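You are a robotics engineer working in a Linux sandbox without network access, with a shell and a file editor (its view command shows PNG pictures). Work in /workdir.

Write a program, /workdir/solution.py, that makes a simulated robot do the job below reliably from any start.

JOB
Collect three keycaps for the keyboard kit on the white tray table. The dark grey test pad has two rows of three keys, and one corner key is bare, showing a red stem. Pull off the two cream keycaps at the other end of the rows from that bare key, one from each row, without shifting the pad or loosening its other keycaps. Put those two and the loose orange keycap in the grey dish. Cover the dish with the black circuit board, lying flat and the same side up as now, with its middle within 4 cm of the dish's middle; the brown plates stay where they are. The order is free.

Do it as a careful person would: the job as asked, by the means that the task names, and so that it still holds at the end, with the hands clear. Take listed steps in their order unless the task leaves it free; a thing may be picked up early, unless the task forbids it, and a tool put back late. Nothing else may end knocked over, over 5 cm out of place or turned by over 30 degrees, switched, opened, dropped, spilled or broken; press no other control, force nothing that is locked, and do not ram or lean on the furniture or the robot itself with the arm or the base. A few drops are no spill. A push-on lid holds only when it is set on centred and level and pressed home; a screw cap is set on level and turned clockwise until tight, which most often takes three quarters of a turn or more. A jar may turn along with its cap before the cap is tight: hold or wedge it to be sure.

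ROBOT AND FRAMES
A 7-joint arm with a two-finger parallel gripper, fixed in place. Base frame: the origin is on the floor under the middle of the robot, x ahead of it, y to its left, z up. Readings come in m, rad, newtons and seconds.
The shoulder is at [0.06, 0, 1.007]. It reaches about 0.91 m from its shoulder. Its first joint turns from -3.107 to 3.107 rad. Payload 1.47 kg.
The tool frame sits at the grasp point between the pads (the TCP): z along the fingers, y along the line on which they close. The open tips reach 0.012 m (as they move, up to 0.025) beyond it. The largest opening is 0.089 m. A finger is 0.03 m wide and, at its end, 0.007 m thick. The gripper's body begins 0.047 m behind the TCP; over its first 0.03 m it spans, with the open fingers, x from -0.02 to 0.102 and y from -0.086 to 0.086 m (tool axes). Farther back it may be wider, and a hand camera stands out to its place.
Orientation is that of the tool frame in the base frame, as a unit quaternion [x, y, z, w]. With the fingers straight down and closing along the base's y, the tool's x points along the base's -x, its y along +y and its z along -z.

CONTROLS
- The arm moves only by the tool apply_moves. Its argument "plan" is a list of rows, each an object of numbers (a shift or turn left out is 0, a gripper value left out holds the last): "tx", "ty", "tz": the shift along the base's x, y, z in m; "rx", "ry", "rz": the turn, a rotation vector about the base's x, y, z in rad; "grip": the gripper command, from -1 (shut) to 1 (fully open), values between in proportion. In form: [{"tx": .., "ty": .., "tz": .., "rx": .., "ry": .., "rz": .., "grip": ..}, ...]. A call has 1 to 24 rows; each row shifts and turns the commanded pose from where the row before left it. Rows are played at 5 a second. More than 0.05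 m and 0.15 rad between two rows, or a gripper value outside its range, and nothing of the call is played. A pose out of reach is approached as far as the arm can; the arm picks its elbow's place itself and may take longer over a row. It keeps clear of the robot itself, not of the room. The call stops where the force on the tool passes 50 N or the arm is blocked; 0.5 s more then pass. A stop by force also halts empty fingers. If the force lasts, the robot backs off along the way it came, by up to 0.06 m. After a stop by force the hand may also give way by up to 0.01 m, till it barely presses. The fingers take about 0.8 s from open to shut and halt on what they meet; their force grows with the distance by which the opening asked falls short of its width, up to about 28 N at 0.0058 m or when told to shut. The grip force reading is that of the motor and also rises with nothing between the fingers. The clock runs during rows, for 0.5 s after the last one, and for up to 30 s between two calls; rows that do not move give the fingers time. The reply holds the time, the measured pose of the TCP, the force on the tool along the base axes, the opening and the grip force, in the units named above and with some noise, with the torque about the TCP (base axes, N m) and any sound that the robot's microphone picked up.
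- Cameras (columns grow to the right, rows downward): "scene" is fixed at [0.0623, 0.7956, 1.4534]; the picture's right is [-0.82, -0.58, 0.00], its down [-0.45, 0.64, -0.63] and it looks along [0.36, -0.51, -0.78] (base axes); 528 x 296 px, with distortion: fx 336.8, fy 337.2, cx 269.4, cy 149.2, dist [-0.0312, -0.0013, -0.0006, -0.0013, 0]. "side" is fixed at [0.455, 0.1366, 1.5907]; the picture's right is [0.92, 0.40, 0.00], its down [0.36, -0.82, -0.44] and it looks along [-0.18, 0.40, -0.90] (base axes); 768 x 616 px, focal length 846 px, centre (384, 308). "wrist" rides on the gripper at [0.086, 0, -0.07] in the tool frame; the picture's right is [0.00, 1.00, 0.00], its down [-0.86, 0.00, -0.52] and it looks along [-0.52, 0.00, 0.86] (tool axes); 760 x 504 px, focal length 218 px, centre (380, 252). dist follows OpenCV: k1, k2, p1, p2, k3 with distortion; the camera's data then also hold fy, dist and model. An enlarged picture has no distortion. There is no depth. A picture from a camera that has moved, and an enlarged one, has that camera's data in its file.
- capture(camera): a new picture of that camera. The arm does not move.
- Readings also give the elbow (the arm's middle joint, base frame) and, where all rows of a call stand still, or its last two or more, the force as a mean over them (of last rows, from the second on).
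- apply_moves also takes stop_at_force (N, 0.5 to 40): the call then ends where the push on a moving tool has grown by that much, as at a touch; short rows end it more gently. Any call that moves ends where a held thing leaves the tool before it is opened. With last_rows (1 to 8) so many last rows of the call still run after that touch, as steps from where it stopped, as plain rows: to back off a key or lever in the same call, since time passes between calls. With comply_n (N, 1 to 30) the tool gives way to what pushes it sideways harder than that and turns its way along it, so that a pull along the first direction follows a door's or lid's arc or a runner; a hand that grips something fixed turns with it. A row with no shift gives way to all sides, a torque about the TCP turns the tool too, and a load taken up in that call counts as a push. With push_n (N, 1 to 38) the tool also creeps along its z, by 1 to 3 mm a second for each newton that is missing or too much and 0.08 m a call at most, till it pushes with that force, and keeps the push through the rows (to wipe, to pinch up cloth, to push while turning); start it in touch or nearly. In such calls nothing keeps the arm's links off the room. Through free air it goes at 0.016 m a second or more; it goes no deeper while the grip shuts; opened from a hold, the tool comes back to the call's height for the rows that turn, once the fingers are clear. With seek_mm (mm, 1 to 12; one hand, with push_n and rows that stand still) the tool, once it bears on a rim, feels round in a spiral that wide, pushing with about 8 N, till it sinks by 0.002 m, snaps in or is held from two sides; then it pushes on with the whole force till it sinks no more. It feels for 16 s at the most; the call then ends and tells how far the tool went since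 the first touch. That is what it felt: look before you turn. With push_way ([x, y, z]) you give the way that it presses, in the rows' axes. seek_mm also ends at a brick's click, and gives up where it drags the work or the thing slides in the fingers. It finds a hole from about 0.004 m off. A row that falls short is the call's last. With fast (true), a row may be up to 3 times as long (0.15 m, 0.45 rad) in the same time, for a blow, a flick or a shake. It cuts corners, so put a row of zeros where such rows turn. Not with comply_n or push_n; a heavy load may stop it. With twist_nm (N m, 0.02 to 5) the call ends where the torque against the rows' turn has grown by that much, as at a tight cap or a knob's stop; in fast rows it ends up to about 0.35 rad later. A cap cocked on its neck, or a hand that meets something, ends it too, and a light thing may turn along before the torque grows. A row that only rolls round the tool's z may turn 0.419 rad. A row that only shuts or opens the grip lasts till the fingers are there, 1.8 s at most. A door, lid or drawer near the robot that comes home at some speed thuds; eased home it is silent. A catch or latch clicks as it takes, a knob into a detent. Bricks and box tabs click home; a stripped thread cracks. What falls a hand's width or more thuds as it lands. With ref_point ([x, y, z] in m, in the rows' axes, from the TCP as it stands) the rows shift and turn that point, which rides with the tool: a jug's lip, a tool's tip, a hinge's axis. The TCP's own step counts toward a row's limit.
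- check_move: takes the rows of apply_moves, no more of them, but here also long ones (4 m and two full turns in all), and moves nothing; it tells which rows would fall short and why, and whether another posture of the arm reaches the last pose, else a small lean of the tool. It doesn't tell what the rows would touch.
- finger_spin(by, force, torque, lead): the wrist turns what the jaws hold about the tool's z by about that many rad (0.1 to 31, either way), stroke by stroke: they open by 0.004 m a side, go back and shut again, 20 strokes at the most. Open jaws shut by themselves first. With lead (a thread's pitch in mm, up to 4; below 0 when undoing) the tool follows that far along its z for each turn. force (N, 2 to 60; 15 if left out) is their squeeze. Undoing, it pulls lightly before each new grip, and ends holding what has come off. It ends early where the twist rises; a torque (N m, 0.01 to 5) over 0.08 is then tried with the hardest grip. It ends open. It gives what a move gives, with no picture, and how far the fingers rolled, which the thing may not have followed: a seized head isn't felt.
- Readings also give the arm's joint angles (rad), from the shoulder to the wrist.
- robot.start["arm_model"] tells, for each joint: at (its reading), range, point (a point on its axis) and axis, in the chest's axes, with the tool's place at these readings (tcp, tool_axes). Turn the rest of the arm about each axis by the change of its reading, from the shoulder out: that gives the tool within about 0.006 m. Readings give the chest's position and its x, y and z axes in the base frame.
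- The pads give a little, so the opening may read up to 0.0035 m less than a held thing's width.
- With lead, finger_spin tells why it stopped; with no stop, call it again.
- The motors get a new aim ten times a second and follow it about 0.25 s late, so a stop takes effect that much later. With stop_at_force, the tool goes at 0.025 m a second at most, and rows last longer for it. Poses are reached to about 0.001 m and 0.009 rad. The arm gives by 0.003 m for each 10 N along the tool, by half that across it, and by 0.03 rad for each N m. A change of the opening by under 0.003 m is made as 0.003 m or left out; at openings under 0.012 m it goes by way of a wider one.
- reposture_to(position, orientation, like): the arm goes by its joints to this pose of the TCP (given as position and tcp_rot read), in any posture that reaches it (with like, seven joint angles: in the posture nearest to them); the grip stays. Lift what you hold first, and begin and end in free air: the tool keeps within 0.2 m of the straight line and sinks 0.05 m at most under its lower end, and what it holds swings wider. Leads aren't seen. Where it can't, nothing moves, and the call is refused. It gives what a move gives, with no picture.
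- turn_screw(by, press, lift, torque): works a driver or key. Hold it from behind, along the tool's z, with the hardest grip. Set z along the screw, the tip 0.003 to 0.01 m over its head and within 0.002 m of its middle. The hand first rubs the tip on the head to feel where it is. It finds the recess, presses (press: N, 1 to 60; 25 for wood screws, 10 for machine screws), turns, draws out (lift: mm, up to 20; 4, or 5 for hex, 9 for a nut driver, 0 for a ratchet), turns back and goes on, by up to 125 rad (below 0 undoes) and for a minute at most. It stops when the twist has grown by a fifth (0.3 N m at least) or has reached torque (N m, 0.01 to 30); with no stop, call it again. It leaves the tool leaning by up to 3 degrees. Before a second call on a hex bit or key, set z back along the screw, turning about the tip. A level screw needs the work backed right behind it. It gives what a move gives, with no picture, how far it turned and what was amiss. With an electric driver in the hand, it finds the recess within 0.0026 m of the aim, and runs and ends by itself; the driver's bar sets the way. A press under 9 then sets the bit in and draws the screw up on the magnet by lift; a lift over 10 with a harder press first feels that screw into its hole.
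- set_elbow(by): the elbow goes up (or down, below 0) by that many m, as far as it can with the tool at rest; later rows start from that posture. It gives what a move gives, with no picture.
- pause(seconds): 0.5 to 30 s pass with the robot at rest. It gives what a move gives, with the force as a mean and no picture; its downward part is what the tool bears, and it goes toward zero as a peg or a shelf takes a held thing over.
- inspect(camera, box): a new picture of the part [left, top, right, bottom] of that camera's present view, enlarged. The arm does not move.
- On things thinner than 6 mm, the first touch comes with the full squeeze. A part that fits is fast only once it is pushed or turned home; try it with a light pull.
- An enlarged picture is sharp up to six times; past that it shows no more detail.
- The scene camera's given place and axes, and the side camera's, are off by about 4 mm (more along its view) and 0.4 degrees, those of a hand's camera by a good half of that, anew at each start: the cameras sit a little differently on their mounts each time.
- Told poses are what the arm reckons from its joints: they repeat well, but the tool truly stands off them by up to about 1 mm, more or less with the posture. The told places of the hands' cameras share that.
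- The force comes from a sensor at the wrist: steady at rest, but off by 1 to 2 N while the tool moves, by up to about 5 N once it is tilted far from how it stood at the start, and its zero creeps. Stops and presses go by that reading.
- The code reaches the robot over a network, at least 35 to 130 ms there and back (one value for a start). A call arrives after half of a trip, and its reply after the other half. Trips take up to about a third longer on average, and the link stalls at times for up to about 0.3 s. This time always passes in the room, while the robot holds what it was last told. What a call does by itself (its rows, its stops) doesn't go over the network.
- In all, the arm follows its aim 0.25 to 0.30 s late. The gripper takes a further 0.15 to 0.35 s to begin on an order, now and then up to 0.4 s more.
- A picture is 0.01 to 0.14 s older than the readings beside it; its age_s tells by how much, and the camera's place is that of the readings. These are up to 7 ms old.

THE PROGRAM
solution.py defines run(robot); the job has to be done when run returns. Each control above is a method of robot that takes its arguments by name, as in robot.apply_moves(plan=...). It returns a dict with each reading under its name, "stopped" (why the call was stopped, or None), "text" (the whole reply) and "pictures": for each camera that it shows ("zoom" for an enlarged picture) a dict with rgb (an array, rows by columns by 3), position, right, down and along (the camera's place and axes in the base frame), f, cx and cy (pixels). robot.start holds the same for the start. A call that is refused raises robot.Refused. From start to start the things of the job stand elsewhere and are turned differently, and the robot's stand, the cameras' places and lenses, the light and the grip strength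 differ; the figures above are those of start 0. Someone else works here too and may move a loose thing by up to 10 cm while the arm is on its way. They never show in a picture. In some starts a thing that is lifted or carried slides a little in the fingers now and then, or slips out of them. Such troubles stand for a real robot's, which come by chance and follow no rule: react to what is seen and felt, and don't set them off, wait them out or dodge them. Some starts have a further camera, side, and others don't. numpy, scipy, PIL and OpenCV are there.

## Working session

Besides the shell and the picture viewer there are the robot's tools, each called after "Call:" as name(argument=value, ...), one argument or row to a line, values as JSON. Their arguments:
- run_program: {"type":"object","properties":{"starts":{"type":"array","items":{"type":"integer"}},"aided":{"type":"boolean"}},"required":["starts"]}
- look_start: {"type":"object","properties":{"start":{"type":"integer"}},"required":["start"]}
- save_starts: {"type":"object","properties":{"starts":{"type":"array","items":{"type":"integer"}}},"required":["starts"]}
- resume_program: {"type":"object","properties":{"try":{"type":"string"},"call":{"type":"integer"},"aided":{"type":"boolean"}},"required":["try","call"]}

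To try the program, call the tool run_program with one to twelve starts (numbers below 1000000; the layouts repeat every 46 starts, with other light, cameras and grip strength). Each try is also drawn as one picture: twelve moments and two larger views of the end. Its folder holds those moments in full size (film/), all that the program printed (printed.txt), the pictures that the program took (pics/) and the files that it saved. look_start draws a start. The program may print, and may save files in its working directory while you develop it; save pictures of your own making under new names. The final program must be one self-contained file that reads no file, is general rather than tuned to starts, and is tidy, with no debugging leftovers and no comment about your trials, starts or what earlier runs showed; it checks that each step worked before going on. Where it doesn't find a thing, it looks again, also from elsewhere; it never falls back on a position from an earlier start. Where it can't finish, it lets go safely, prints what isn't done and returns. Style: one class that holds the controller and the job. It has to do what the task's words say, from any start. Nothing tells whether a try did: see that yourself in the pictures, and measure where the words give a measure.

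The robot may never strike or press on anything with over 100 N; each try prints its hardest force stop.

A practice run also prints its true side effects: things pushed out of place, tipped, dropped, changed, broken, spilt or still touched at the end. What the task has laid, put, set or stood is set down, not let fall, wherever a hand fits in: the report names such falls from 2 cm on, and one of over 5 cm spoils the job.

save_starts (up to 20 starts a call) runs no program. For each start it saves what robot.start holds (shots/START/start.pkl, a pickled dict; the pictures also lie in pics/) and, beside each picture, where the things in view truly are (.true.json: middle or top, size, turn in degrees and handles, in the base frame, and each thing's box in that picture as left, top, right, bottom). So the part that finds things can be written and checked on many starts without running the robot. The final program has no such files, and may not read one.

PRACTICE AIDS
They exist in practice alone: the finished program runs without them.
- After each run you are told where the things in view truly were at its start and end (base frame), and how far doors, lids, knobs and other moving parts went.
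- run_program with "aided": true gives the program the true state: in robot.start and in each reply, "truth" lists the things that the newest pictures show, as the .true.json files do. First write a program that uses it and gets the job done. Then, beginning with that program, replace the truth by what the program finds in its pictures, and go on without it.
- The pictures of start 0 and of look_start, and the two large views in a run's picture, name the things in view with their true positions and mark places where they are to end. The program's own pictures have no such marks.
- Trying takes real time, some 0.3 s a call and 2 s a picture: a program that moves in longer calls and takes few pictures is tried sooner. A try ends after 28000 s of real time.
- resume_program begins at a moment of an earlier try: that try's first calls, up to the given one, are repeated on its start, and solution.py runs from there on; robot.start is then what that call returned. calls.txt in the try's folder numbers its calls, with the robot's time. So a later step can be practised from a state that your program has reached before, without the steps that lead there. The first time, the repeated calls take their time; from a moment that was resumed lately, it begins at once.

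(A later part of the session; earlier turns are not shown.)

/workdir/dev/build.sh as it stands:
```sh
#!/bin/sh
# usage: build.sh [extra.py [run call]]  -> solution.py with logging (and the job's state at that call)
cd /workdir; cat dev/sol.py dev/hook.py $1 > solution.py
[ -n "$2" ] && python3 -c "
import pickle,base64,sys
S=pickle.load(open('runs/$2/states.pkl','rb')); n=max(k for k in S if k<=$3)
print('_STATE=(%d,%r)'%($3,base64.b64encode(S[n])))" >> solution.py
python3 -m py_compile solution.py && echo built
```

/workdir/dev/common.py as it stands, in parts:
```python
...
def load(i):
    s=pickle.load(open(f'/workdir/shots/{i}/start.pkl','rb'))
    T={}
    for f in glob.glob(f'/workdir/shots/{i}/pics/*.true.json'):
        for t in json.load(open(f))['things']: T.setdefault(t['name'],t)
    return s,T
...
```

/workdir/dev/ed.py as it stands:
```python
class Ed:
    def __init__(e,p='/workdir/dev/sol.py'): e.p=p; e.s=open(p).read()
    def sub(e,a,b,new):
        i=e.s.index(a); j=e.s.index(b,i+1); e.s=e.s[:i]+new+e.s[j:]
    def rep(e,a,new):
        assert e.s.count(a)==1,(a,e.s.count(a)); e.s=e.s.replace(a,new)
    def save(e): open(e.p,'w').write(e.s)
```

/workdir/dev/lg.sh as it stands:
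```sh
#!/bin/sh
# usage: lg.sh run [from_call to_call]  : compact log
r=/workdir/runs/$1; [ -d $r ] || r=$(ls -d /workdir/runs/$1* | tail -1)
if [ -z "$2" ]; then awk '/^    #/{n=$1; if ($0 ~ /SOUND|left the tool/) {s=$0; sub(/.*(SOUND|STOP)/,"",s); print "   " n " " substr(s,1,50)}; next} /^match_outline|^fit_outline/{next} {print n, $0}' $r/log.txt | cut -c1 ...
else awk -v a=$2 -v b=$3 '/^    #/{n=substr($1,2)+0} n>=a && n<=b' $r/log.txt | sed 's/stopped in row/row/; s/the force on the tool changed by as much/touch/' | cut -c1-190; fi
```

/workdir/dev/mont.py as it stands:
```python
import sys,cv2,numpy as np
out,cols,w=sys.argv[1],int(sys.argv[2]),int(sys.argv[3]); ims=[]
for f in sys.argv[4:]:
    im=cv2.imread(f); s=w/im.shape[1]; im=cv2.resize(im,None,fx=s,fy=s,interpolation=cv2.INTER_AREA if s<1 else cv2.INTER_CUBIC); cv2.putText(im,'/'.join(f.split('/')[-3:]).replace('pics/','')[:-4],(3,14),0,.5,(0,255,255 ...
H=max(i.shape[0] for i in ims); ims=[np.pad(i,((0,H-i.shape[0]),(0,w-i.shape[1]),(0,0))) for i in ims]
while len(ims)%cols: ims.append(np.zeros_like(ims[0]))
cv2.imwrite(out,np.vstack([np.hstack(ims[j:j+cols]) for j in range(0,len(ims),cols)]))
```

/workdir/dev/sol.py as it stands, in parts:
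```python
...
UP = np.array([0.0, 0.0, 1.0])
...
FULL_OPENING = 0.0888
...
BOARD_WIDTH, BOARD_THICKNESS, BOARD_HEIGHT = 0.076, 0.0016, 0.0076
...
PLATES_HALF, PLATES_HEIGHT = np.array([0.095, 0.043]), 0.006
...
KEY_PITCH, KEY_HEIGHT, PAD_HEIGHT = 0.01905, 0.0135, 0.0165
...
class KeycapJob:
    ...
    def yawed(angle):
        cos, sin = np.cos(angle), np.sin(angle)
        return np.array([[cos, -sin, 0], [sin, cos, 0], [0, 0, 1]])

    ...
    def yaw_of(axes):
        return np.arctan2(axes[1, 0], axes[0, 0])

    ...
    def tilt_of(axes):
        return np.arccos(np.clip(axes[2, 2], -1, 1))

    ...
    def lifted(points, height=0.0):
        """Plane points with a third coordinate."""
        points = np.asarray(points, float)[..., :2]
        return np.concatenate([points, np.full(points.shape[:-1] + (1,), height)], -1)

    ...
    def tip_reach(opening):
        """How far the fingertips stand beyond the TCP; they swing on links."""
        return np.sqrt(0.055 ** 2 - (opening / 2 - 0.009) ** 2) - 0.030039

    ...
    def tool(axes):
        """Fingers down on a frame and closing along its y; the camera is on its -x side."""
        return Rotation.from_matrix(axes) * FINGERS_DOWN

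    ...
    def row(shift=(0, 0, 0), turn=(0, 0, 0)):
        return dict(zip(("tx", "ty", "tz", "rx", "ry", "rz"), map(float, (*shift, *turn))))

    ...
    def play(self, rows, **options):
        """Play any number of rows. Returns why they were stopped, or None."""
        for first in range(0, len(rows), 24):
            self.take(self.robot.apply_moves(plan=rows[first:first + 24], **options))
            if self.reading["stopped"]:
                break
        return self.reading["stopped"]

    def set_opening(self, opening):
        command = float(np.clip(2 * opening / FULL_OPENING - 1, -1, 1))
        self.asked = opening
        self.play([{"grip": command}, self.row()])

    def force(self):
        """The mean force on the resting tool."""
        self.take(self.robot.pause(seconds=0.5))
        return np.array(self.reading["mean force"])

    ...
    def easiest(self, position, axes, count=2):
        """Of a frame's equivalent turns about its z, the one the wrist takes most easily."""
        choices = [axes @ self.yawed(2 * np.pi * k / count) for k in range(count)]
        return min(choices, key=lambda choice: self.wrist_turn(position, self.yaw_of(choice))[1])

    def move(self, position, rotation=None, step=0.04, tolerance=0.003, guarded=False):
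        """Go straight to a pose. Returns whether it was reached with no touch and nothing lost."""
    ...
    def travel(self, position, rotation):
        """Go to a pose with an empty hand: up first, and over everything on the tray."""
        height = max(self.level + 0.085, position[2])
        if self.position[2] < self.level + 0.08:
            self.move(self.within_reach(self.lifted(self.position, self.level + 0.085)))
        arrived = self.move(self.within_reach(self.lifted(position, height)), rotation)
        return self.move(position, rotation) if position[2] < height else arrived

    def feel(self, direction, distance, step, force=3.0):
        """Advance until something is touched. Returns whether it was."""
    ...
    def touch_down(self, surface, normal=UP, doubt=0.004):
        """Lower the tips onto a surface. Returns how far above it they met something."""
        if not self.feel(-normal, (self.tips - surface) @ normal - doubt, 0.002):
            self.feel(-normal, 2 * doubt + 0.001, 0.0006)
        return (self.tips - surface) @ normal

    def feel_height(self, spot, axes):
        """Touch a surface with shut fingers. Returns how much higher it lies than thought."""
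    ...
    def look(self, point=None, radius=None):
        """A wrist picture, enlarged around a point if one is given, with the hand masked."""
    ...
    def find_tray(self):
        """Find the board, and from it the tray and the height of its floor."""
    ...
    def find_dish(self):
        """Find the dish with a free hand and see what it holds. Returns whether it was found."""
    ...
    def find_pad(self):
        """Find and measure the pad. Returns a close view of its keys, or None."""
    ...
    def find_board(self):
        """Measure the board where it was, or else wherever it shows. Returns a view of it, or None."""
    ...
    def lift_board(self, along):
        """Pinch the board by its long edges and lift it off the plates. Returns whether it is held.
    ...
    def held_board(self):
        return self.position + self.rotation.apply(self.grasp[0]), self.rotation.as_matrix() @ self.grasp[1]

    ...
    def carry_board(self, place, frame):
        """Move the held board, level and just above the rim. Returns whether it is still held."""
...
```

```bash
cd /workdir; sh dev/lg.sh 053_start34; sh dev/lg.sh 053_start34 14 40
```

```text
       TRUTH keycap four ([0.5, 0.392, 0.765], -10.0, 0)
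       TRUTH keycap one ([0.504, 0.411, 0.765], -10.0, 0)
       TRUTH orange keycap ([0.352, 0.397, 0.744], -89.0, 0)
       TRUTH black circuit board ([0.286, 0.518, 0.747], -90.0, 0)
       TRUTH grey test dish ([0.428, 0.564, 0.749], -90.0, 0)
       TRUTH six-key test pad ([0.525, 0.423, 0.751], -10.0, 0)
       TRUTH brown stepped plate ([0.286, 0.516, 0.744], -90.0, 0)
       TRUTH keycap five ([0.519, 0.388, 0.765], -10.0, 0)
       TRUTH keycap two ([0.522, 0.407, 0.765], -10.0, 0)
#3 find_tray -> True
#6 spot_pad -> None
#8 spot_pad -> ([0.5185, 0.3988, 0.7747],A(-15.0,tilt 0.0))
#16 fit_pad -> (0.0001,([0.5205, 0.3972, 0.776],A(-10.1,tilt 0.3)),[0.0012, 0.0012, 0.0009, -0.0035, -0.0003, -0.0006])
#21 touch_down -> -0.0065
#23 measure_pad -> True
#30 measure_board -> (view,([0.2856, 0.5158, 0.7538],A(92.4,tilt 1.0)))
#35 touch_down -> -0.0063
#43 track_dish -> 0.0015
#43 spot_caps -> ()
#43 find_dish -> True
#47 measure_board -> (view,([0.2853, 0.5157, 0.7536],A(92.5,tilt 0.5)))
#51 track_dish -> 0.0021
#54 touch_down -> -0.0051
#55 lift_board -> False
    #14 inspect {'camera': 'wrist', 'box': [310, 194, 451, 310]}
    #15 apply13 t23 p[0.5185, 0.3991, 0.836] F[-0.1, 0.1, 0.4] M[-0.01, -0.02, 0.01] w0.0600 g0 j7 0.72
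    #16 inspect {'camera': 'wrist', 'box': [310, 192, 450, 307]}
fit_pad -> (0.0001,([0.5205, 0.3972, 0.776],A(-10.1,tilt 0.3)),[0.0012, 0.0012, 0.0009, -0.0035, -0.0003, -0.0006])
    #17 apply2 t25 p[0.5184, 0.399, 0.8357] F[-0.1, 0.04, 0.33] M[0.01, 0.0, 0.01] w0.0000 g21 j7 0.72
    #18 apply2 t26 p[0.5142, 0.4333, 0.8291] F[-0.1, 0.1, -0.1] M[-0.03, -0.02, 0.0] w0.0000 g20 j7 0.67
    #19 apply2 t27 p[0.5149, 0.4324, 0.8118] F[-0.2, 0.0, 0.0] M[0.0, -0.03, 0.01] w0.0000 g21 j7 0.67
    #20 apply10 t29 p[0.515, 0.4322, 0.7928] F[-0.2, -0.1, 0.2] M[0.02, -0.03, 0.01] w0.0000 g20 j7 0.67
    #21 apply22 t34 p[0.5145, 0.4319, 0.7803] F[0.1, -0.1, 0.6] M[0.02, 0.01, 0.01] w0.0000 g21 j7 0.66
touch_down -> -0.0065
    #22 apply2 t36 p[0.5147, 0.4318, 0.81] F[-0.1, 0.1, 0.1] M[-0.02, 0.0, 0.01] w0.0000 g21 j7 0.68
    #23 apply2 t37 p[0.5147, 0.4318, 0.81] F[-0.04, 0.12, 0.22] M[-0.01, -0.01, 0.01] w0.0604 g0 j7 0.68
measure_pad -> True
    #24 apply2 t38 p[0.515, 0.4322, 0.8298] F[-0.2, -0.2, 0.3] M[0.03, -0.03, 0.01] w0.0604 g0 j7 0.69
    #25 apply3 t40 p[0.4854, 0.4029, 0.8554] F[0.1, 0.2, 0.1] M[-0.02, 0.02, 0.01] w0.0604 g0 j7 0.69
    #26 inspect {'camera': 'wrist', 'box': [310, 121, 452, 260]}
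    #27 apply11 t42 p[0.323, 0.5373, 0.8727] F[0.0, 0.1, 0.3] M[-0.01, 0.0, 0.01] w0.0604 g0 j7 2.32
    #28 inspect {'camera': 'wrist', 'box': [275, 0, 592, 312]}
    #29 apply4 t44 p[0.2416, 0.5337, 0.8726] F[-0.3, 0.3, 0.5] M[-0.02, -0.02, 0.01] w0.0604 g0 j7 2.45
    #30 inspect {'camera': 'wrist', 'box': [168, 0, 483, 311]}
measure_board -> (view,([0.2856, 0.5158, 0.7538],A(92.4,tilt 1.0)))
    #31 apply2 t47 p[0.2419, 0.5335, 0.8726] F[-0.02, 0.12, 0.52] M[-0.02, 0.0, 0.01] w0.0000 g20 j7 2.45
    #32 apply3 t48 p[0.2869, 0.5152, 0.8292] F[-0.1, 0.4, 0.2] M[-0.05, -0.01, 0.01] w0.0000 g20 j7 2.31
    #33 apply2 t49 p[0.2862, 0.5156, 0.8029] F[0.2, 0.1, 0.2] M[-0.02, 0.04, 0.01] w0.0000 g20 j7 2.28
    #34 apply10 t52 p[0.2857, 0.5151, 0.7838] F[-0.1, 0.5, 0.2] M[-0.07, -0.02, 0.01] w0.0000 g20 j7 2.27
    #35 apply22 t57 p[0.2863, 0.5161, 0.7717] F[-0.2, -0.3, 1.6] M[-0.01, -0.02, 0.01] w0.0000 g22 j7 2.26
touch_down -> -0.0063
    #36 apply2 t58 p[0.2867, 0.5154, 0.8016] F[0.0, 0.2, 0.3] M[-0.04, 0.0, 0.01] w0.0000 g20 j7 2.29
    #37 apply2 t60 p[0.287, 0.5155, 0.801] F[-0.01, 0.2, 0.18] M[-0.03, 0.0, 0.01] w0.0604 g0 j7 2.29
    #38 apply2 t60 p[0.287, 0.5154, 0.801] F[-0.01, 0.2, 0.2] M[-0.02, 0.01, 0.01] w0.0604 g0 j7 2.29
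    #39 apply2 t62 p[0.2868, 0.5156, 0.8313] F[-0.2, -0.2, 0.2] M[0.03, -0.03, 0.0] w0.0604 g0 j7 2.31
    #40 apply13 t65 p[0.3775, 0.4731, 0.9865] F[0.2, 0.3, 0.1] M[-0.04, 0.04, 0.0] w0.0604 g0 j7 0.81
```

```bash
cd /workdir/dev; python3 - <<'E'
from ed import Ed
e=Ed()
e.rep('''    def feel_height(self, spot, axes):''','''    def feel_height(self, spot, axes, doubt=0.006):''')
e.rep('''        if self.travel(spot + (0.025 + self.tip_reach(0)) * normal, self.tool(self.easiest(spot, axes))):
            error = self.touch_down(spot, normal, 0.006) + 0.0002''','''        if self.travel(spot + (0.03 + self.tip_reach(0)) * normal, self.tool(self.easiest(spot, axes))):
            error = self.touch_down(spot, normal, doubt) + 0.0002''')
e.rep('''        return error if abs(error) < 0.006 else 0.0''','''        return error if abs(error) < doubt else 0.0''')
e.rep('''(-0.012, 0.034, -KEY_HEIGHT), pose[1])''','''(-0.012, 0.034, -KEY_HEIGHT), pose[1], 0.014)''')
e.save()
E
cat > x5.py <<'E'
def T(job, n): return job.robot.T[n]
def show(job, tag): print(tag, "B", T(job, "black circuit board"), "P", T(job, "brown stepped plate")[0][:2], "D", T(job, "grey test dish")[0][:2])
def shed(job, s, t=0.0, yaw=0):
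    m, a = job.held_board()
    job.carry_board(m - s * a[:, 1] + t * a[:, 0], job.yawed(job.yaw_of(a) + np.radians(yaw)))
    job.set_opening(0.0888); job.move(job.position + 0.03 * UP); job.grasp = None
    show(job, "shed %d" % (s * 1000))
def pinch(job, side, lean, support, gap=0.003, rise=0.001, along=0.003, extra=0.008):
    """side: +1 stepped edge shallow; lean>0: the other finger is lower."""
    view = job.find_board()
    m, a = job.board
    level = job.yawed(job.yaw_of(a)); lengthwise, across, _ = level.T
    lean = np.radians(lean)
    rot = Rotation.from_rotvec(side * lean * lengthwise) * job.tool(job.easiest(m, level))
    closing = rot.apply([0, 1, 0]); closing *= np.sign(closing @ across)
    edge = m + along * a[:, 0] + side * BOARD_WIDTH / 2 * a[:, 1]
    width = BOARD_WIDTH * abs(a[:, 1] @ closing)
    opening = min(width + extra, FULL_OPENING)
    corner = job.lifted(edge + side * gap * across, job.level + support)
    tips = corner - side * opening / 2 * closing
    job.set_opening(opening)
    job.travel(tips + 0.03 * UP - job.tip_reach(opening) * rot.apply(UP), rot)
    job.move(tips + 0.02 * UP - job.tip_reach(opening) * rot.apply(UP), rot, 0.01, 0.0006)
    err = job.touch_down(tips, UP, 0.003)
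    job.play([job.row(rise * UP)])
    job.set_opening(width - 0.008)
    w, f = job.opening, job.force()
    ok = abs(w - width) < 0.003
    if ok:
        job.play([job.row(0.003 * UP)] * 4); ok = abs(job.opening - width) < 0.003
    print("side %d lean %.1f tilt %.1f: err %.1f width %.1f w %.1f F %s held %s" % (side, np.degrees(lean), np.degrees(job.tilt_of(a)), err * 1000, width * 1000, w * 1000, f.round(1), ok))
    job.look(); show(job, "   ")
    if not ok:
        job.play([job.row(0.01 * UP)])
        job.move(job.position + 0.03 * UP)
    return ok
E
cat x5.py > x6.py; cat >> x6.py <<'E'
def _main(job):
    shed(job, 0.012)
    for lean in (2, 2, 4):
        if pinch(job, 1, lean, PLATES_HEIGHT): break
E
cd ..; sh dev/build.sh dev/x6.py 053_start4 60
```

```text
built
```

Call:
resume_program(
  try="053_start4",
  call=60,
  aided=true,
)

```text
start 4: the program ran to its end; ended at 157 s after 60 calls; force stops 0; side effects: none; picture: runs/054_start4/film.png
truly, at the start (base frame, m): keycap four middle [0.551, 0.415, 0.765], turned 0.0 degrees; test dish top [0.455, 0.5, 0.744], turned -90.0 degrees; keycap one middle [0.551, 0.434, 0.765], turned 0.0 degrees; orange keycap middle [0.473, 0.375, 0.744], turned -29.0 degrees; black circuit board middle [0.337, 0.518, 0.747], turned -90.0 degrees; grey test dish middle [0.455, 0.5, 0.749], turned -90.0 degrees; six-key test pad middle [0.57, 0.45, 0.751], turned 0.0 degrees; kitchen scale middle [0.07, 0.38, 0.749], turned -90.0 degrees; kitchen scale tare button middle [-0.016, 0.325, 0.759], slid to -0.0 (shut 0.0, open 0.002); brown stepped plate middle [0.336, 0.516, 0.744], turned -90.0 degrees; brown stepped plate middle [0.336, 0.516, 0.741], turned -90.0 degrees; black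 probe middle [0.057, 0.576, 0.745], turned 0.0 degrees; red probe middle [0.057, 0.621, 0.745], turned -1.0 degrees; audio jack middle [0.293, 0.657, 0.743], turned -97.0 degrees; reset switch middle [0.285, 0.665, 0.743], turned -114.0 degrees; narrow red and cream diode strip middle [0.334, 0.655, 0.742], turned -177.0 degrees
truly, at the end (base frame, m): keycap four middle [0.551, 0.415, 0.765], turned 0.0 degrees; test dish top [0.455, 0.5, 0.744], turned -90.0 degrees; keycap one middle [0.551, 0.434, 0.765], turned 0.0 degrees; orange keycap middle [0.473, 0.375, 0.744], turned -29.0 degrees; black circuit board middle [0.335, 0.52, 0.747], turned -89.0 degrees; grey test dish middle [0.455, 0.5, 0.749], turned -90.0 degrees; six-key test pad middle [0.57, 0.45, 0.751], turned 0.0 degrees; brown stepped plate middle [0.335, 0.52, 0.744], turned -89.0 degrees; brown stepped plate middle [0.337, 0.52, 0.741], turned -89.0 degrees; narrow red and cream diode strip middle [0.334, 0.655, 0.742], turned -177.0 degrees; audio jack middle [0.293, 0.657, 0.743], turned -97.0 degrees; reset switch middle [0.285, 0.665, 0.743], turned -114.0 degrees; wide clear parts bag middle [0.336, 0.683, 0.743]; brass standoff middle [0.292, 0.679, 0.742], turned -85.0 degrees; short light strip middle [0.282, 0.682, 0.741], turned -89.0 degrees; square grey pouch middle [0.34, 0.698, 0.746], turned -84.0 degrees
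truly, parts that move: kitchen scale tare button slides from 0 (shut) to 2 (open) mm: -0 at the start, -0 to -0 on the way, -0 at the end; test key six slides from 0 (shut) to 4 (open) mm: -0 at the start, -0 to -0 on the way, -0 at the end
shed 12 B ([0.348, 0.518, 0.747], -90.0, 0) P [0.341, 0.518] D [0.455, 0.5]
side 1 lean 2.0 tilt 0.2: err -0.4 width 76.0 w 68.6 F [ 0.7 -0.2  2.6] held False
    B ([0.346, 0.519, 0.747], -90.0, 0) P [0.343, 0.519] D [0.455, 0.5]
side 1 lean 2.0 tilt 0.2: err -0.7 width 76.0 w 67.5 F [ 0.4 -1.   3.9] held False
    B ([0.342, 0.52, 0.747], -89.0, 0) P [0.341, 0.519] D [0.455, 0.5]
side 1 lean 4.0 tilt 0.2: err 0.0 width 75.8 w 67.9 F [-0.1 -0.6  2.8] held False
    B ([0.336, 0.52, 0.747], -89.0, 0) P [0.336, 0.52] D [0.455, 0.5]

t=157 calls=118 level=0.7401
```

```bash
cd /workdir; sh dev/lg.sh 054_start4 60 84; ls runs/054_start4/pics | tail -22 | grep png
```

```text
    #61 apply2 t91 p[0.3325, 0.5189, 0.7831] F[0.0, 0.1, -0.5] M[-0.01, -0.01, 0.0] w0.0764 g27 j7 2.15
      TRUTH black circuit board ([0.334, 0.518, 0.769], -90.0, 1)
    #62 apply2 t92 p[0.345, 0.5194, 0.7826] F[0.2, -0.1, -0.6] M[0.02, 0.02, 0.01] w0.0764 g28 j7 2.14
      TRUTH black circuit board ([0.347, 0.518, 0.768], -90.0, 0)
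carry_board -> True
    #63 apply2 t94 p[0.3451, 0.5194, 0.7826] F[0.12, -0.16, -0.24] M[0.03, 0.01, 0.0] w0.0889 g0 j7 2.14
      TRUTH black circuit board ([0.348, 0.518, 0.747], -90.0, 0)
    #64 apply2 t94 p[0.3446, 0.5192, 0.8125] F[0.0, -0.1, -0.1] M[0.0, -0.01, 0.0] w0.0889 g0 j7 2.16
    #65 apply2 t96 p[0.3448, 0.5196, 0.8254] F[-0.1, 0.2, 0.1] M[-0.04, 0.0, 0.0] w0.0889 g0 j7 2.17
    #66 apply3 t97 p[0.3053, 0.5336, 0.8887] F[-0.1, -0.1, 0.1] M[0.0, -0.02, 0.0] w0.0889 g0 j7 2.27
    #67 inspect {'camera': 'wrist', 'box': [169, 0, 487, 311]}
    #68 apply3 t98 p[0.3853, 0.5368, 0.8891] F[-0.3, -0.2, -0.3] M[0.03, -0.04, 0.0] w0.0889 g0 j7 2.19
    #69 inspect {'camera': 'wrist', 'box': [273, 0, 592, 311]}
measure_board -> (view,([0.3476, 0.5171, 0.7473],A(92.6,tilt 0.2)))
    #70 apply2 t100 p[0.385, 0.5368, 0.8891] F[-0.15, -0.11, -0.15] M[0.01, -0.04, 0.0] w0.0839 g0 j7 2.19
    #71 apply3 t101 p[0.3489, 0.5202, 0.8259] F[-0.3, 0.0, -0.2] M[0.0, -0.04, 0.0] w0.0839 g0 j7 2.14
    #72 apply2 t102 p[0.3487, 0.5206, 0.7878] F[-0.3, 0.6, 0.0] M[-0.07, -0.03, 0.01] w0.0839 g0 j7 2.12
    #73 apply2 t103 p[0.3485, 0.5197, 0.7792] F[-0.2, -0.4, -0.3] M[0.04, -0.03, -0.01] w0.0839 g0 j7 2.12
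    #74 apply2 t104 p[0.3496, 0.5206, 0.7783] F[-0.2, -0.3, -0.2] M[0.03, -0.03, 0.0] w0.0839 g0 j7 2.12
    #75 apply9 t107 p[0.3495, 0.5205, 0.7615] F[0.1, 0.1, 0.2] M[-0.01, 0.0, -0.01] w0.0839 g0 j7 2.10
    #76 apply12 t109 p[0.3496, 0.5204, 0.7582] F[0.0, 0.0, 0.8] M[-0.01, 0.05, -0.01] w0.0839 g0 j7 2.10 STOP row 10: touch 
touch_down -> -0.0004
    #77 apply1 t110 p[0.3498, 0.5203, 0.7592] F[0.1, -0.2, 0.0] M[0.02, 0.01, -0.01] w0.0839 g0 j7 2.10
    #78 apply2 t112 p[0.3507, 0.5215, 0.7643] F[0.1, -0.52, 4.95] M[-0.02, 0.09, 0.01] w0.0686 g0 j7 2.10 STOP row 2: the held thing left the tool; the commande
      TRUTH black circuit board ([0.346, 0.519, 0.747], -90.0, 0)
      TRUTH brown stepped plate ([0.343, 0.519, 0.744], -90.0, 0)
    #79 pause t113 p[0.3505, 0.5215, 0.7644] F[0.74, -0.19, 2.63] M[-0.01, 0.09, -0.01] w0.0686 g1 j7 2.10
    #80 capture {'camera': 'wrist'}
    #81 apply1 t114 p[0.3503, 0.5211, 0.772] F[-0.4, -0.2, 0.2] M[0.02, -0.05, 0.0] w0.0683 g0 j7 2.10
    #82 apply2 t115 p[0.3502, 0.521, 0.8029] F[0.1, -0.1, 0.1] M[0.01, 0.02, 0.0] w0.0683 g0 j7 2.13
    #83 apply2 t116 p[0.3499, 0.5215, 0.8251] F[-0.1, -0.3, 0.0] M[0.04, -0.03, 0.0] w0.0683 g0 j7 2.15
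    #84 apply3 t117 p[0.387, 0.5383, 0.8669] F[-0.2, -0.2, 0.1] M[0.02, -0.03, 0.0] w0.0683 g0 j7 2.18
076_wrist.png
077_scene.png
085_zoom.png
087_zoom.png
100_wrist.png
106_zoom.png
108_zoom.png
122_wrist.png
127_zoom.png
129_zoom.png
142_wrist.png
```

```bash
cd /workdir/dev; cat x5.py > x6.py; cat >> x6.py <<'E'
def _main(job):
    shed(job, 0.018)
    for lean, rise, extra in ((2, -0.001, 0.008), (2, -0.001, 0.0128), (2, -0.004, 0.008), (0, -0.004, 0.008)):
        if pinch(job, 1, lean, PLATES_HEIGHT, rise=rise, extra=extra, gap=0.002): break
E
cd ..; sh dev/build.sh dev/x6.py 053_start4 60
```

```text
built
```

Call:
resume_program(
  try="053_start4",
  call=60,
  aided=true,
)

```text
start 4: the program ran to its end; ended at 177 s after 75 calls; force stops 0; side effects: none; picture: runs/055_start4/film.png
truly, at the start (base frame, m): keycap four middle [0.551, 0.415, 0.765], turned 0.0 degrees; test dish top [0.455, 0.5, 0.744], turned -90.0 degrees; keycap one middle [0.551, 0.434, 0.765], turned 0.0 degrees; orange keycap middle [0.473, 0.375, 0.744], turned -29.0 degrees; black circuit board middle [0.337, 0.518, 0.747], turned -90.0 degrees; grey test dish middle [0.455, 0.5, 0.749], turned -90.0 degrees; six-key test pad middle [0.57, 0.45, 0.751], turned 0.0 degrees; kitchen scale middle [0.07, 0.38, 0.749], turned -90.0 degrees; kitchen scale tare button middle [-0.016, 0.325, 0.759], slid to -0.0 (shut 0.0, open 0.002); brown stepped plate middle [0.336, 0.516, 0.744], turned -90.0 degrees; brown stepped plate middle [0.336, 0.516, 0.741], turned -90.0 degrees; black probe middle [0.057, 0.576, 0.745], turned 0.0 degrees; red probe middle [0.057, 0.621, 0.745], turned -1.0 degrees; audio jack middle [0.293, 0.657, 0.743], turned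 -97.0 degrees; reset switch middle [0.285, 0.665, 0.743], turned -114.0 degrees; narrow red and cream diode strip middle [0.334, 0.655, 0.742], turned -177.0 degrees
truly, at the end (base frame, m): keycap four middle [0.551, 0.415, 0.765], turned 0.0 degrees; test dish top [0.425, 0.498, 0.744], turned -85.0 degrees; keycap one middle [0.551, 0.434, 0.765], turned 0.0 degrees; orange keycap middle [0.473, 0.375, 0.744], turned -29.0 degrees; black circuit board middle [0.339, 0.516, 0.747], turned -88.0 degrees; grey test dish middle [0.425, 0.498, 0.749], turned -85.0 degrees; six-key test pad middle [0.57, 0.45, 0.751], turned 0.0 degrees; brown stepped plate middle [0.333, 0.515, 0.744], turned -91.0 degrees; brown stepped plate middle [0.333, 0.515, 0.741], turned -91.0 degrees; narrow red and cream diode strip middle [0.334, 0.655, 0.742], turned -177.0 degrees; audio jack middle [0.293, 0.657, 0.743], turned -97.0 degrees; reset switch middle [0.285, 0.665, 0.743], turned -114.0 degrees; wide clear parts bag middle [0.336, 0.683, 0.743]; brass standoff middle [0.292, 0.679, 0.742], turned -85.0 degrees; short light strip middle [0.282, 0.682, 0.741], turned -89.0 degrees; square grey pouch middle [0.34, 0.698, 0.746], turned -84.0 degrees
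truly, parts that move: kitchen scale tare button slides from 0 (shut) to 2 (open) mm: -0 at the start, -0 to -0 on the way, -0 at the end
shed 18 B ([0.355, 0.519, 0.747], -90.0, 0) P [0.341, 0.518] D [0.455, 0.5]
side 1 lean 2.0 tilt 0.4: err 7.7 width 76.0 w 68.6 F [ 1.3 -0.3  6.7] held False
    B ([0.355, 0.519, 0.747], -90.0, 0) P [0.341, 0.518] D [0.45, 0.5]
side 1 lean 2.0 tilt 0.2: err 1.2 width 76.0 w 71.4 F [2.4 0.7 9.6] held False
    B ([0.357, 0.52, 0.747], -90.0, 0) P [0.341, 0.518] D [0.443, 0.502]
side 1 lean 2.0 tilt 0.4: err 1.1 width 76.0 w 71.0 F [ 1.  -0.9 11.2] held False
    B ([0.351, 0.518, 0.747], -88.0, 0) P [0.339, 0.517] D [0.437, 0.502]
side 1 lean 0.0 tilt 0.4: err -0.3 width 76.0 w 72.5 F [ 1.9  0.3 11.9] held False
    B ([0.346, 0.519, 0.747], -88.0, 1) P [0.341, 0.517] D [0.433, 0.501]

t=176 calls=133 level=0.7401
```

```bash
cd /workdir; sh dev/lg.sh 053_start4 52 60; sh dev/lg.sh 052_start3 175 184;  sh dev/lg.sh 055_start4 122 131; python3 - <<'E'
import json,glob
f=sorted(glob.glob('/workdir/shots/4/pics/*wrist.true.json'))
d=json.load(open(f[0]))
for t in (d if isinstance(d,list) else d.get('things',d)):
    if 'plate' in t['name'] or 'board' in t['name'] or 'dish' in t['name']: print(t)
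E
```

```text
    #52 apply3 t76 p[0.3364, 0.5192, 0.7729] F[0.0, -0.1, -0.2] M[0.01, 0.0, 0.0] w0.0601 g0 j7 2.13
    #53 apply16 t80 p[0.3364, 0.5194, 0.7684] F[-0.4, -0.2, 0.7] M[0.02, -0.05, 0.0] w0.0601 g0 j7 2.12 STOP row 12: touch 
touch_down -> -0.0002
    #54 apply1 t80 p[0.3362, 0.5193, 0.772] F[0.0, 0.2, -0.2] M[-0.03, 0.0, 0.0] w0.0601 g0 j7 2.13
    #55 apply2 t82 p[0.3364, 0.5194, 0.7722] F[-0.05, 0.06, -0.16] M[-0.01, -0.02, 0.0] w0.0889 g0 j7 2.13
    #56 apply5 t83 p[0.3326, 0.5197, 0.762] F[0.1, 0.1, 0.1] M[-0.01, 0.02, 0.0] w0.0889 g0 j7 2.14
    #57 apply2 t84 p[0.3333, 0.5189, 0.7633] F[0.2, 0.1, 0.0] M[-0.02, 0.03, 0.0] w0.0889 g0 j7 2.14
    #58 apply8 t87 p[0.3328, 0.5189, 0.7575] F[0.0, -0.1, -0.1] M[0.01, 0.0, 0.0] w0.0889 g0 j7 2.13
    #59 apply2 t89 p[0.3335, 0.5204, 0.761] F[-0.54, -0.82, 4.37] M[0.07, -0.23, -0.01] w0.0764 g27 j7 2.14
      TRUTH brown stepped plate ([0.341, 0.518, 0.744], -90.0, 0)
    #60 apply4 t90 p[0.3326, 0.5189, 0.7789] F[0.0, 0.0, -0.8] M[-0.01, 0.0, 0.0] w0.0764 g27 j7 2.15
      TRUTH black circuit board ([0.335, 0.518, 0.765], -90.0, 1)
lift_board -> True
    #175 apply3 t263 p[0.3348, 0.5696, 0.7722] F[-0.7, 0.1, 0.3] M[0.0, -0.1, -0.01] w0.0601 g0 j7 2.32
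    #176 apply16 t266 p[0.3351, 0.5696, 0.7683] F[-0.4, 0.0, 1.1] M[0.01, -0.04, -0.01] w0.0601 g0 j7 2.32 STOP row 11: touch 
touch_down -> -0.0003
    #177 apply1 t267 p[0.335, 0.5696, 0.7726] F[-0.8, -0.1, 0.2] M[0.0, -0.11, 0.0] w0.0601 g0 j7 2.32
    #178 apply2 t269 p[0.3351, 0.5696, 0.7727] F[-0.59, 0.0, 0.01] M[0.0, -0.08, 0.0] w0.0888 g0 j7 2.32
    #179 apply5 t270 p[0.3319, 0.5695, 0.7621] F[-0.4, 0.3, 0.2] M[-0.04, -0.06, 0.0] w0.0888 g0 j7 2.34
    #180 apply2 t271 p[0.3309, 0.5687, 0.7617] F[-0.4, 0.4, 0.1] M[-0.05, -0.06, 0.0] w0.0888 g0 j7 2.34
    #181 apply6 t273 p[0.331, 0.5689, 0.7577] F[-0.1, 0.0, 0.3] M[0.0, -0.01, 0.0] w0.0888 g0 j7 2.34
    #182 apply2 t275 p[0.3314, 0.5702, 0.7614] F[0.12, 0.06, 3.68] M[-0.21, -0.23, -0.03] w0.0760 g27 j7 2.34
      TRUTH black circuit board ([0.334, 0.569, 0.747], -91.0, 0)
      TRUTH brown stepped plate ([0.34, 0.567, 0.744], -91.0, 0)
    #183 apply4 t277 p[0.3304, 0.5692, 0.7788] F[-0.5, 0.2, 0.1] M[-0.03, -0.07, -0.01] w0.0760 g27 j7 2.35
      TRUTH black circuit board ([0.332, 0.568, 0.764], -91.0, 1)
lift_board -> True
    #184 capture {'camera': 'wrist'}
track_dish -> 0.0015
plan_cover -> (0.0040,[0.4602, 0.5523, 0.7579],A(90.0,tilt 0.0))
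    #122 apply3 t159 p[0.3468, 0.5184, 0.825] F[0.1, -0.4, 0.1] M[0.06, 0.01, 0.01] w0.0835 g0 j7 2.15
    #123 apply2 t160 p[0.346, 0.5195, 0.79] F[-0.1, -0.3, -0.1] M[0.04, -0.01, 0.01] w0.0835 g0 j7 2.12
    #124 apply2 t161 p[0.347, 0.5192, 0.7807] F[-0.1, -0.4, -0.1] M[0.05, -0.03, -0.01] w0.0835 g0 j7 2.11
    #125 apply2 t162 p[0.3461, 0.5198, 0.7796] F[0.1, -0.1, 0.1] M[0.02, 0.01, 0.0] w0.0835 g0 j7 2.10
    #126 apply9 t164 p[0.3464, 0.5196, 0.763] F[-0.1, -0.2, 0.0] M[0.03, -0.03, 0.0] w0.0835 g0 j7 2.10
    #127 apply12 t167 p[0.3462, 0.5196, 0.7599] F[0.1, -0.2, 0.8] M[0.02, 0.08, -0.01] w0.0835 g0 j7 2.09 STOP row 11: touch 
touch_down -> -0.0003
    #128 apply1 t168 p[0.3467, 0.5198, 0.759] F[-0.8, -1.6, 5.6] M[-0.03, 0.26, 0.04] w0.0842 g3 j7 2.09
    #129 apply2 t174 p[0.3497, 0.5215, 0.7649] F[1.57, 0.03, 11.5] M[-0.06, 0.48, 0.0] w0.0725 g12 j7 2.09
      TRUTH black circuit board ([0.346, 0.519, 0.747], -88.0, 1)
      TRUTH grey test dish ([0.433, 0.501, 0.751], -86.0, 1)
      TRUTH brown stepped plate ([0.341, 0.517, 0.744], -91.0, 0)
    #130 pause t175 p[0.3497, 0.5215, 0.7649] F[1.89, 0.3, 11.93] M[-0.07, 0.49, -0.03] w0.0725 g11 j7 2.09
    #131 capture {'camera': 'wrist'}
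{'name': 'test dish', 'top': [0.455, 0.5, 0.744], 'size': [0.109, 0.089], 'yaw': -90.0}
{'name': 'black circuit board', 'centre': [0.337, 0.518, 0.747], 'size': [0.188, 0.082, 0.002], 'yaw': -90.0, 'tilt': 0, 'foot_top_z': [0.746, 0.748], 'box': [401, 263, 505, 300]}
{'name': 'grey test dish', 'centre': [0.455, 0.5, 0.749], 'size': [0.115, 0.095, 0.018], 'yaw': -90.0, 'tilt': 0, 'foot_top_z': [0.74, 0.758], 'box': [407, 309, 465, 347]}
{'name': 'brown stepped plate', 'centre': [0.336, 0.516, 0.744], 'size': [0.189, 0.09, 0.003], 'yaw': -90.0, 'tilt': 0, 'foot_top_z': [0.743, 0.746], 'box': [400, 260, 509, 301]}
{'name': 'brown stepped plate', 'centre': [0.336, 0.516, 0.741], 'size': [0.189, 0.09, 0.003], 'yaw': -90.0, 'tilt': 0, 'foot_top_z': [0.74, 0.743], 'box': [400, 259, 508, 290]}
```

```bash
cd /workdir; for r in runs/0[3-5]*; do [ -f $r/log.txt ] && awk -v r=$r '/^    #/{l=$0} /^lift_board/{split(l,a,"j7 "); printf "%s %s j7=%s; ", substr(r,6), $3, substr(a[2],1,5)}' $r/log.txt; done; echo; python3 dev/mont.py /tmp/m.png 2 700 runs/054_start4/pics/100_wrist.png runs/054_start4/pics/142_wrist.png
```

```text
033_start26 True j7=2.38; 033_start26 False j7=-0.38; 033_start26 False j7=-0.38; 033_start26 False j7=-0.38; 033_start26 False j7=-0.38; 033_start8 True j7=2.61; 033_start8 False j7=-0.71; 033_start8 False j7=-0.69; 033_start8 False j7=-0.67; 033_start8 False j7=-0.66; 037_start4 True j7=-0.54; 051_start10 True j7=-0.26; 051_start26 True j7=2.42; 051_start3 True j7=2.35; 051_start3 False j7=; 051_start3 False j7=; 051_start3 False j7=; 051_start3 False j7=; 051_start41 True j7=-0.30; 051_start7 True j7=-0.63; 052_start0 True j7=-0.55; 052_start14 True j7=2.47; 052_start2 True j7=2.38; 052_start2 True j7=2.29; 052_start28 True j7=2.53; 052_start3 True j7=2.35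; 052_start8 True j7=2.52; 053_start34 False j7=2.26; 053_start4 True j7=2.15; 
```

View /tmp/m.png

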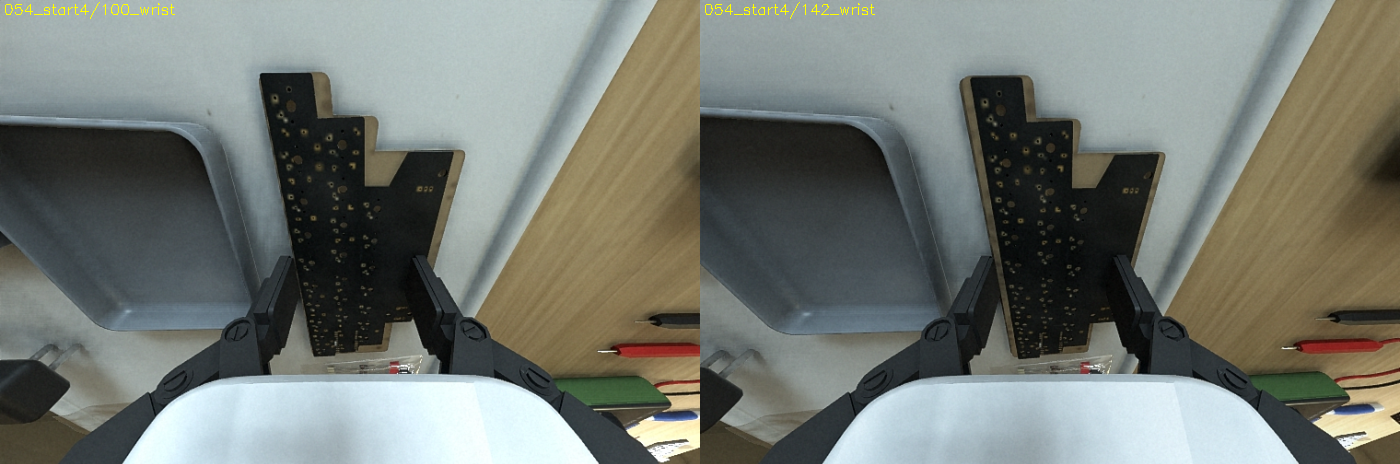

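```bash
cd /workdir/dev; python3 - <<'E'
s=open('x5.py').read()
s=s.replace("along=0.003, extra=0.008):","along=0.003, extra=0.008, top=0.038, squeeze=0.008):")
s=s.replace("edge = m + along * a[:, 0] + side * BOARD_WIDTH / 2 * a[:, 1]","edge = m + along * a[:, 0] + (top if side > 0 else -0.038) * a[:, 1]")
s=s.replace("width = BOARD_WIDTH * abs","width = (top + 0.038) * abs").replace("job.set_opening(width - 0.008)","job.set_opening(width - squeeze)")
s=s.replace("""    if not ok:
        job.play([job.row(0.01 * UP)])""","""    if ok:
        job.feel(-UP, 0.014, 0.0012); job.set_opening(opening)
    if True:
        job.play([job.row(0.01 * UP)])""")
open('x5.py','w').write(s)
E
cat x5.py > x6.py; cat >> x6.py <<'E'
def _main(job):
    job.find_tray(); job.find_pad(); job.find_board(); job.plates = job.board
    job.level = job.board[0][2] + job.feel_height(*job.board) - BOARD_HEIGHT
    job.find_dish(); job.find_board(); job.lift_board(0.003)
    print("held at call", job.robot.n)
    shed(job, -0.008)
    pinch(job, -1, 2, PLATES_HEIGHT)
    job.find_board(); job.lift_board(0.003)
    shed(job, 0.03)
    pinch(job, 1, 2, PLATES_HEIGHT, along=0.068, top=0.0183, rise=0)
    pinch(job, 1, 2, PLATES_HEIGHT, along=-0.045, rise=0)
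    pinch(job, 1, 2, PLATES_HEIGHT, along=0.033, rise=0)
E
cd ..; sh dev/build.sh dev/x6.py
```

```text
built
```

Call:
run_program(
  starts=[34],
  aided=true,
)

```text
start 34: the program ran to its end; ended at 226 s after 166 calls; force stops 0; side effects: none; picture: runs/056_start34/film.png
truly, at the start (base frame, m): keycap four middle [0.5, 0.392, 0.765], turned -10.0 degrees; test dish top [0.428, 0.564, 0.744], turned -90.0 degrees; keycap one middle [0.504, 0.411, 0.765], turned -10.0 degrees; orange keycap middle [0.352, 0.397, 0.744], turned -89.0 degrees; black circuit board middle [0.286, 0.518, 0.747], turned -90.0 degrees; grey test dish middle [0.428, 0.564, 0.749], turned -90.0 degrees; six-key test pad middle [0.525, 0.423, 0.751], turned -10.0 degrees; brown stepped plate middle [0.286, 0.516, 0.744], turned -90.0 degrees; brown stepped plate middle [0.286, 0.516, 0.741], turned -90.0 degrees; kitchen scale middle [0.02, 0.38, 0.749], turned -90.0 degrees; keycap five middle [0.519, 0.388, 0.765], turned -10.0 degrees; keycap two middle [0.522, 0.407, 0.765], turned -10.0 degrees; test key six middle [0.538, 0.385, 0.762], slid to -0.0 (shut 0.0, open 0.004); keycap three middle [0.541, 0.404, 0.765], turned -10.0 degrees; kitchen scale tare button middle [-0.066, 0.325, 0.759], slid to -0.0 (shut 0.0, open 0.002); six-key test pad cord middle [0.517, 0.513, 0.759]
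truly, at the end (base frame, m): keycap four middle [0.5, 0.392, 0.765], turned -10.0 degrees; test dish top [0.428, 0.564, 0.744], turned -90.0 degrees; keycap one middle [0.504, 0.411, 0.765], turned -10.0 degrees; orange keycap middle [0.352, 0.397, 0.744], turned -89.0 degrees; black circuit board middle [0.292, 0.523, 0.747], turned -85.0 degrees; grey test dish middle [0.428, 0.564, 0.749], turned -90.0 degrees; six-key test pad middle [0.525, 0.423, 0.751], turned -10.0 degrees; brown stepped plate middle [0.29, 0.521, 0.744], turned -92.0 degrees; brown stepped plate middle [0.29, 0.521, 0.741], turned -92.0 degrees; narrow red and cream diode strip middle [0.284, 0.655, 0.742], turned -177.0 degrees; audio jack middle [0.243, 0.657, 0.743], turned -97.0 degrees; reset switch middle [0.235, 0.665, 0.743], turned -114.0 degrees; wide clear parts bag middle [0.286, 0.683, 0.743]; square grey pouch middle [0.29, 0.698, 0.746], turned -84.0 degrees; short light strip middle [0.232, 0.682, 0.741], turned -89.0 degrees; 13-pin gold header middle [0.272, 0.696, 0.742], turned 6.0 degrees
truly, parts that move: test key six slides from 0 (shut) to 4 (open) mm: -0 at the start, -0 to -0 on the way, -0 at the end; kitchen scale tare button slides from 0 (shut) to 2 (open) mm: -0 at the start, -0 to -0 on the way, -0 at the end
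held at call 62
shed -8 B ([0.276, 0.517, 0.747], -90.0, 0) P [0.29, 0.518] D [0.428, 0.564]
side -1 lean 2.0 tilt 0.8: err -0.3 width 75.9 w 76.0 F [-0.1 -0.1  4. ] held True
    B ([0.275, 0.517, 0.756], -89.0, 0) P [0.29, 0.518] D [0.428, 0.564]
shed 30 B ([0.303, 0.52, 0.747], -89.0, 0) P [0.287, 0.519] D [0.428, 0.564]
side 1 lean 2.0 tilt 1.0: err 0.0 width 56.3 w 56.4 F [0.  0.9 2.9] held True
    B ([0.304, 0.519, 0.756], -88.0, 1) P [0.29, 0.52] D [0.428, 0.564]
side 1 lean 2.0 tilt 0.6: err -0.4 width 76.0 w 62.8 F [-0.2  0.5  2.1] held False
    B ([0.298, 0.523, 0.747], -87.0, 0) P [0.294, 0.522] D [0.428, 0.564]
side 1 lean 2.0 tilt 0.7: err 1.9 width 76.0 w 68.4 F [0.1 0.1 0.2] held False
    B ([0.292, 0.523, 0.747], -85.0, 0) P [0.29, 0.521] D [0.428, 0.564]
pad+ lift+ lift+
t=226 calls=166 level=0.7400
```

```bash
cd /workdir/dev; cat ed.py; grep -n "set_opening(0.06)\|set_opening(0)\|self.travel(" sol.py
```

```text
class Ed:
    def __init__(e,p='/workdir/dev/sol.py'): e.p=p; e.s=open(p).read()
    def sub(e,a,b,new):
        i=e.s.index(a); j=e.s.index(b,i+1); e.s=e.s[:i]+new+e.s[j:]
    def rep(e,a,new):
        assert e.s.count(a)==1,(a,e.s.count(a)); e.s=e.s.replace(a,new)
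    def save(e): open(e.p,'w').write(e.s)
280:        self.set_opening(0)
281:        if self.travel(spot + (0.03 + self.tip_reach(0)) * normal, self.tool(self.easiest(spot, axes))):
284:        self.set_opening(0.06)
377:        self.travel(self.within_reach(point + ahead * axes[:, 0] + height * UP), self.tool(axes))
388:            self.travel(self.within_reach(place), self.tool(axes @ self.yawed(turn)))
615:        self.set_opening(0.06)
667:        self.set_opening(0)
668:        if (self.travel(start + 0.015 * UP, self.tool(self.easiest(start, axes)))
759:            self.travel(self.within_reach(middle + height * UP), self.tool(self.yawed(yaw + side * turn)))
795:        self.set_opening(0.06)
1092:        self.set_opening(0.06)
1102:        arrived = self.travel(self.lifted(place, self.carry_height() + 0.03), self.tool(axes))
1184:        self.set_opening(0)
1185:        if (self.travel(start + 0.012 * UP, self.tool(self.easiest(start, axes)))
1199:            self.travel(self.within_reach(place), self.tool(axes))
1254:        if not self.travel(spot + (0.015 + self.tip_reach(0.05)) * UP,
1278:        self.set_opening(0.06)
1279:        if not self.travel(spot + (0.025 + self.tip_reach(0.06)) * normal, rotation):
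```

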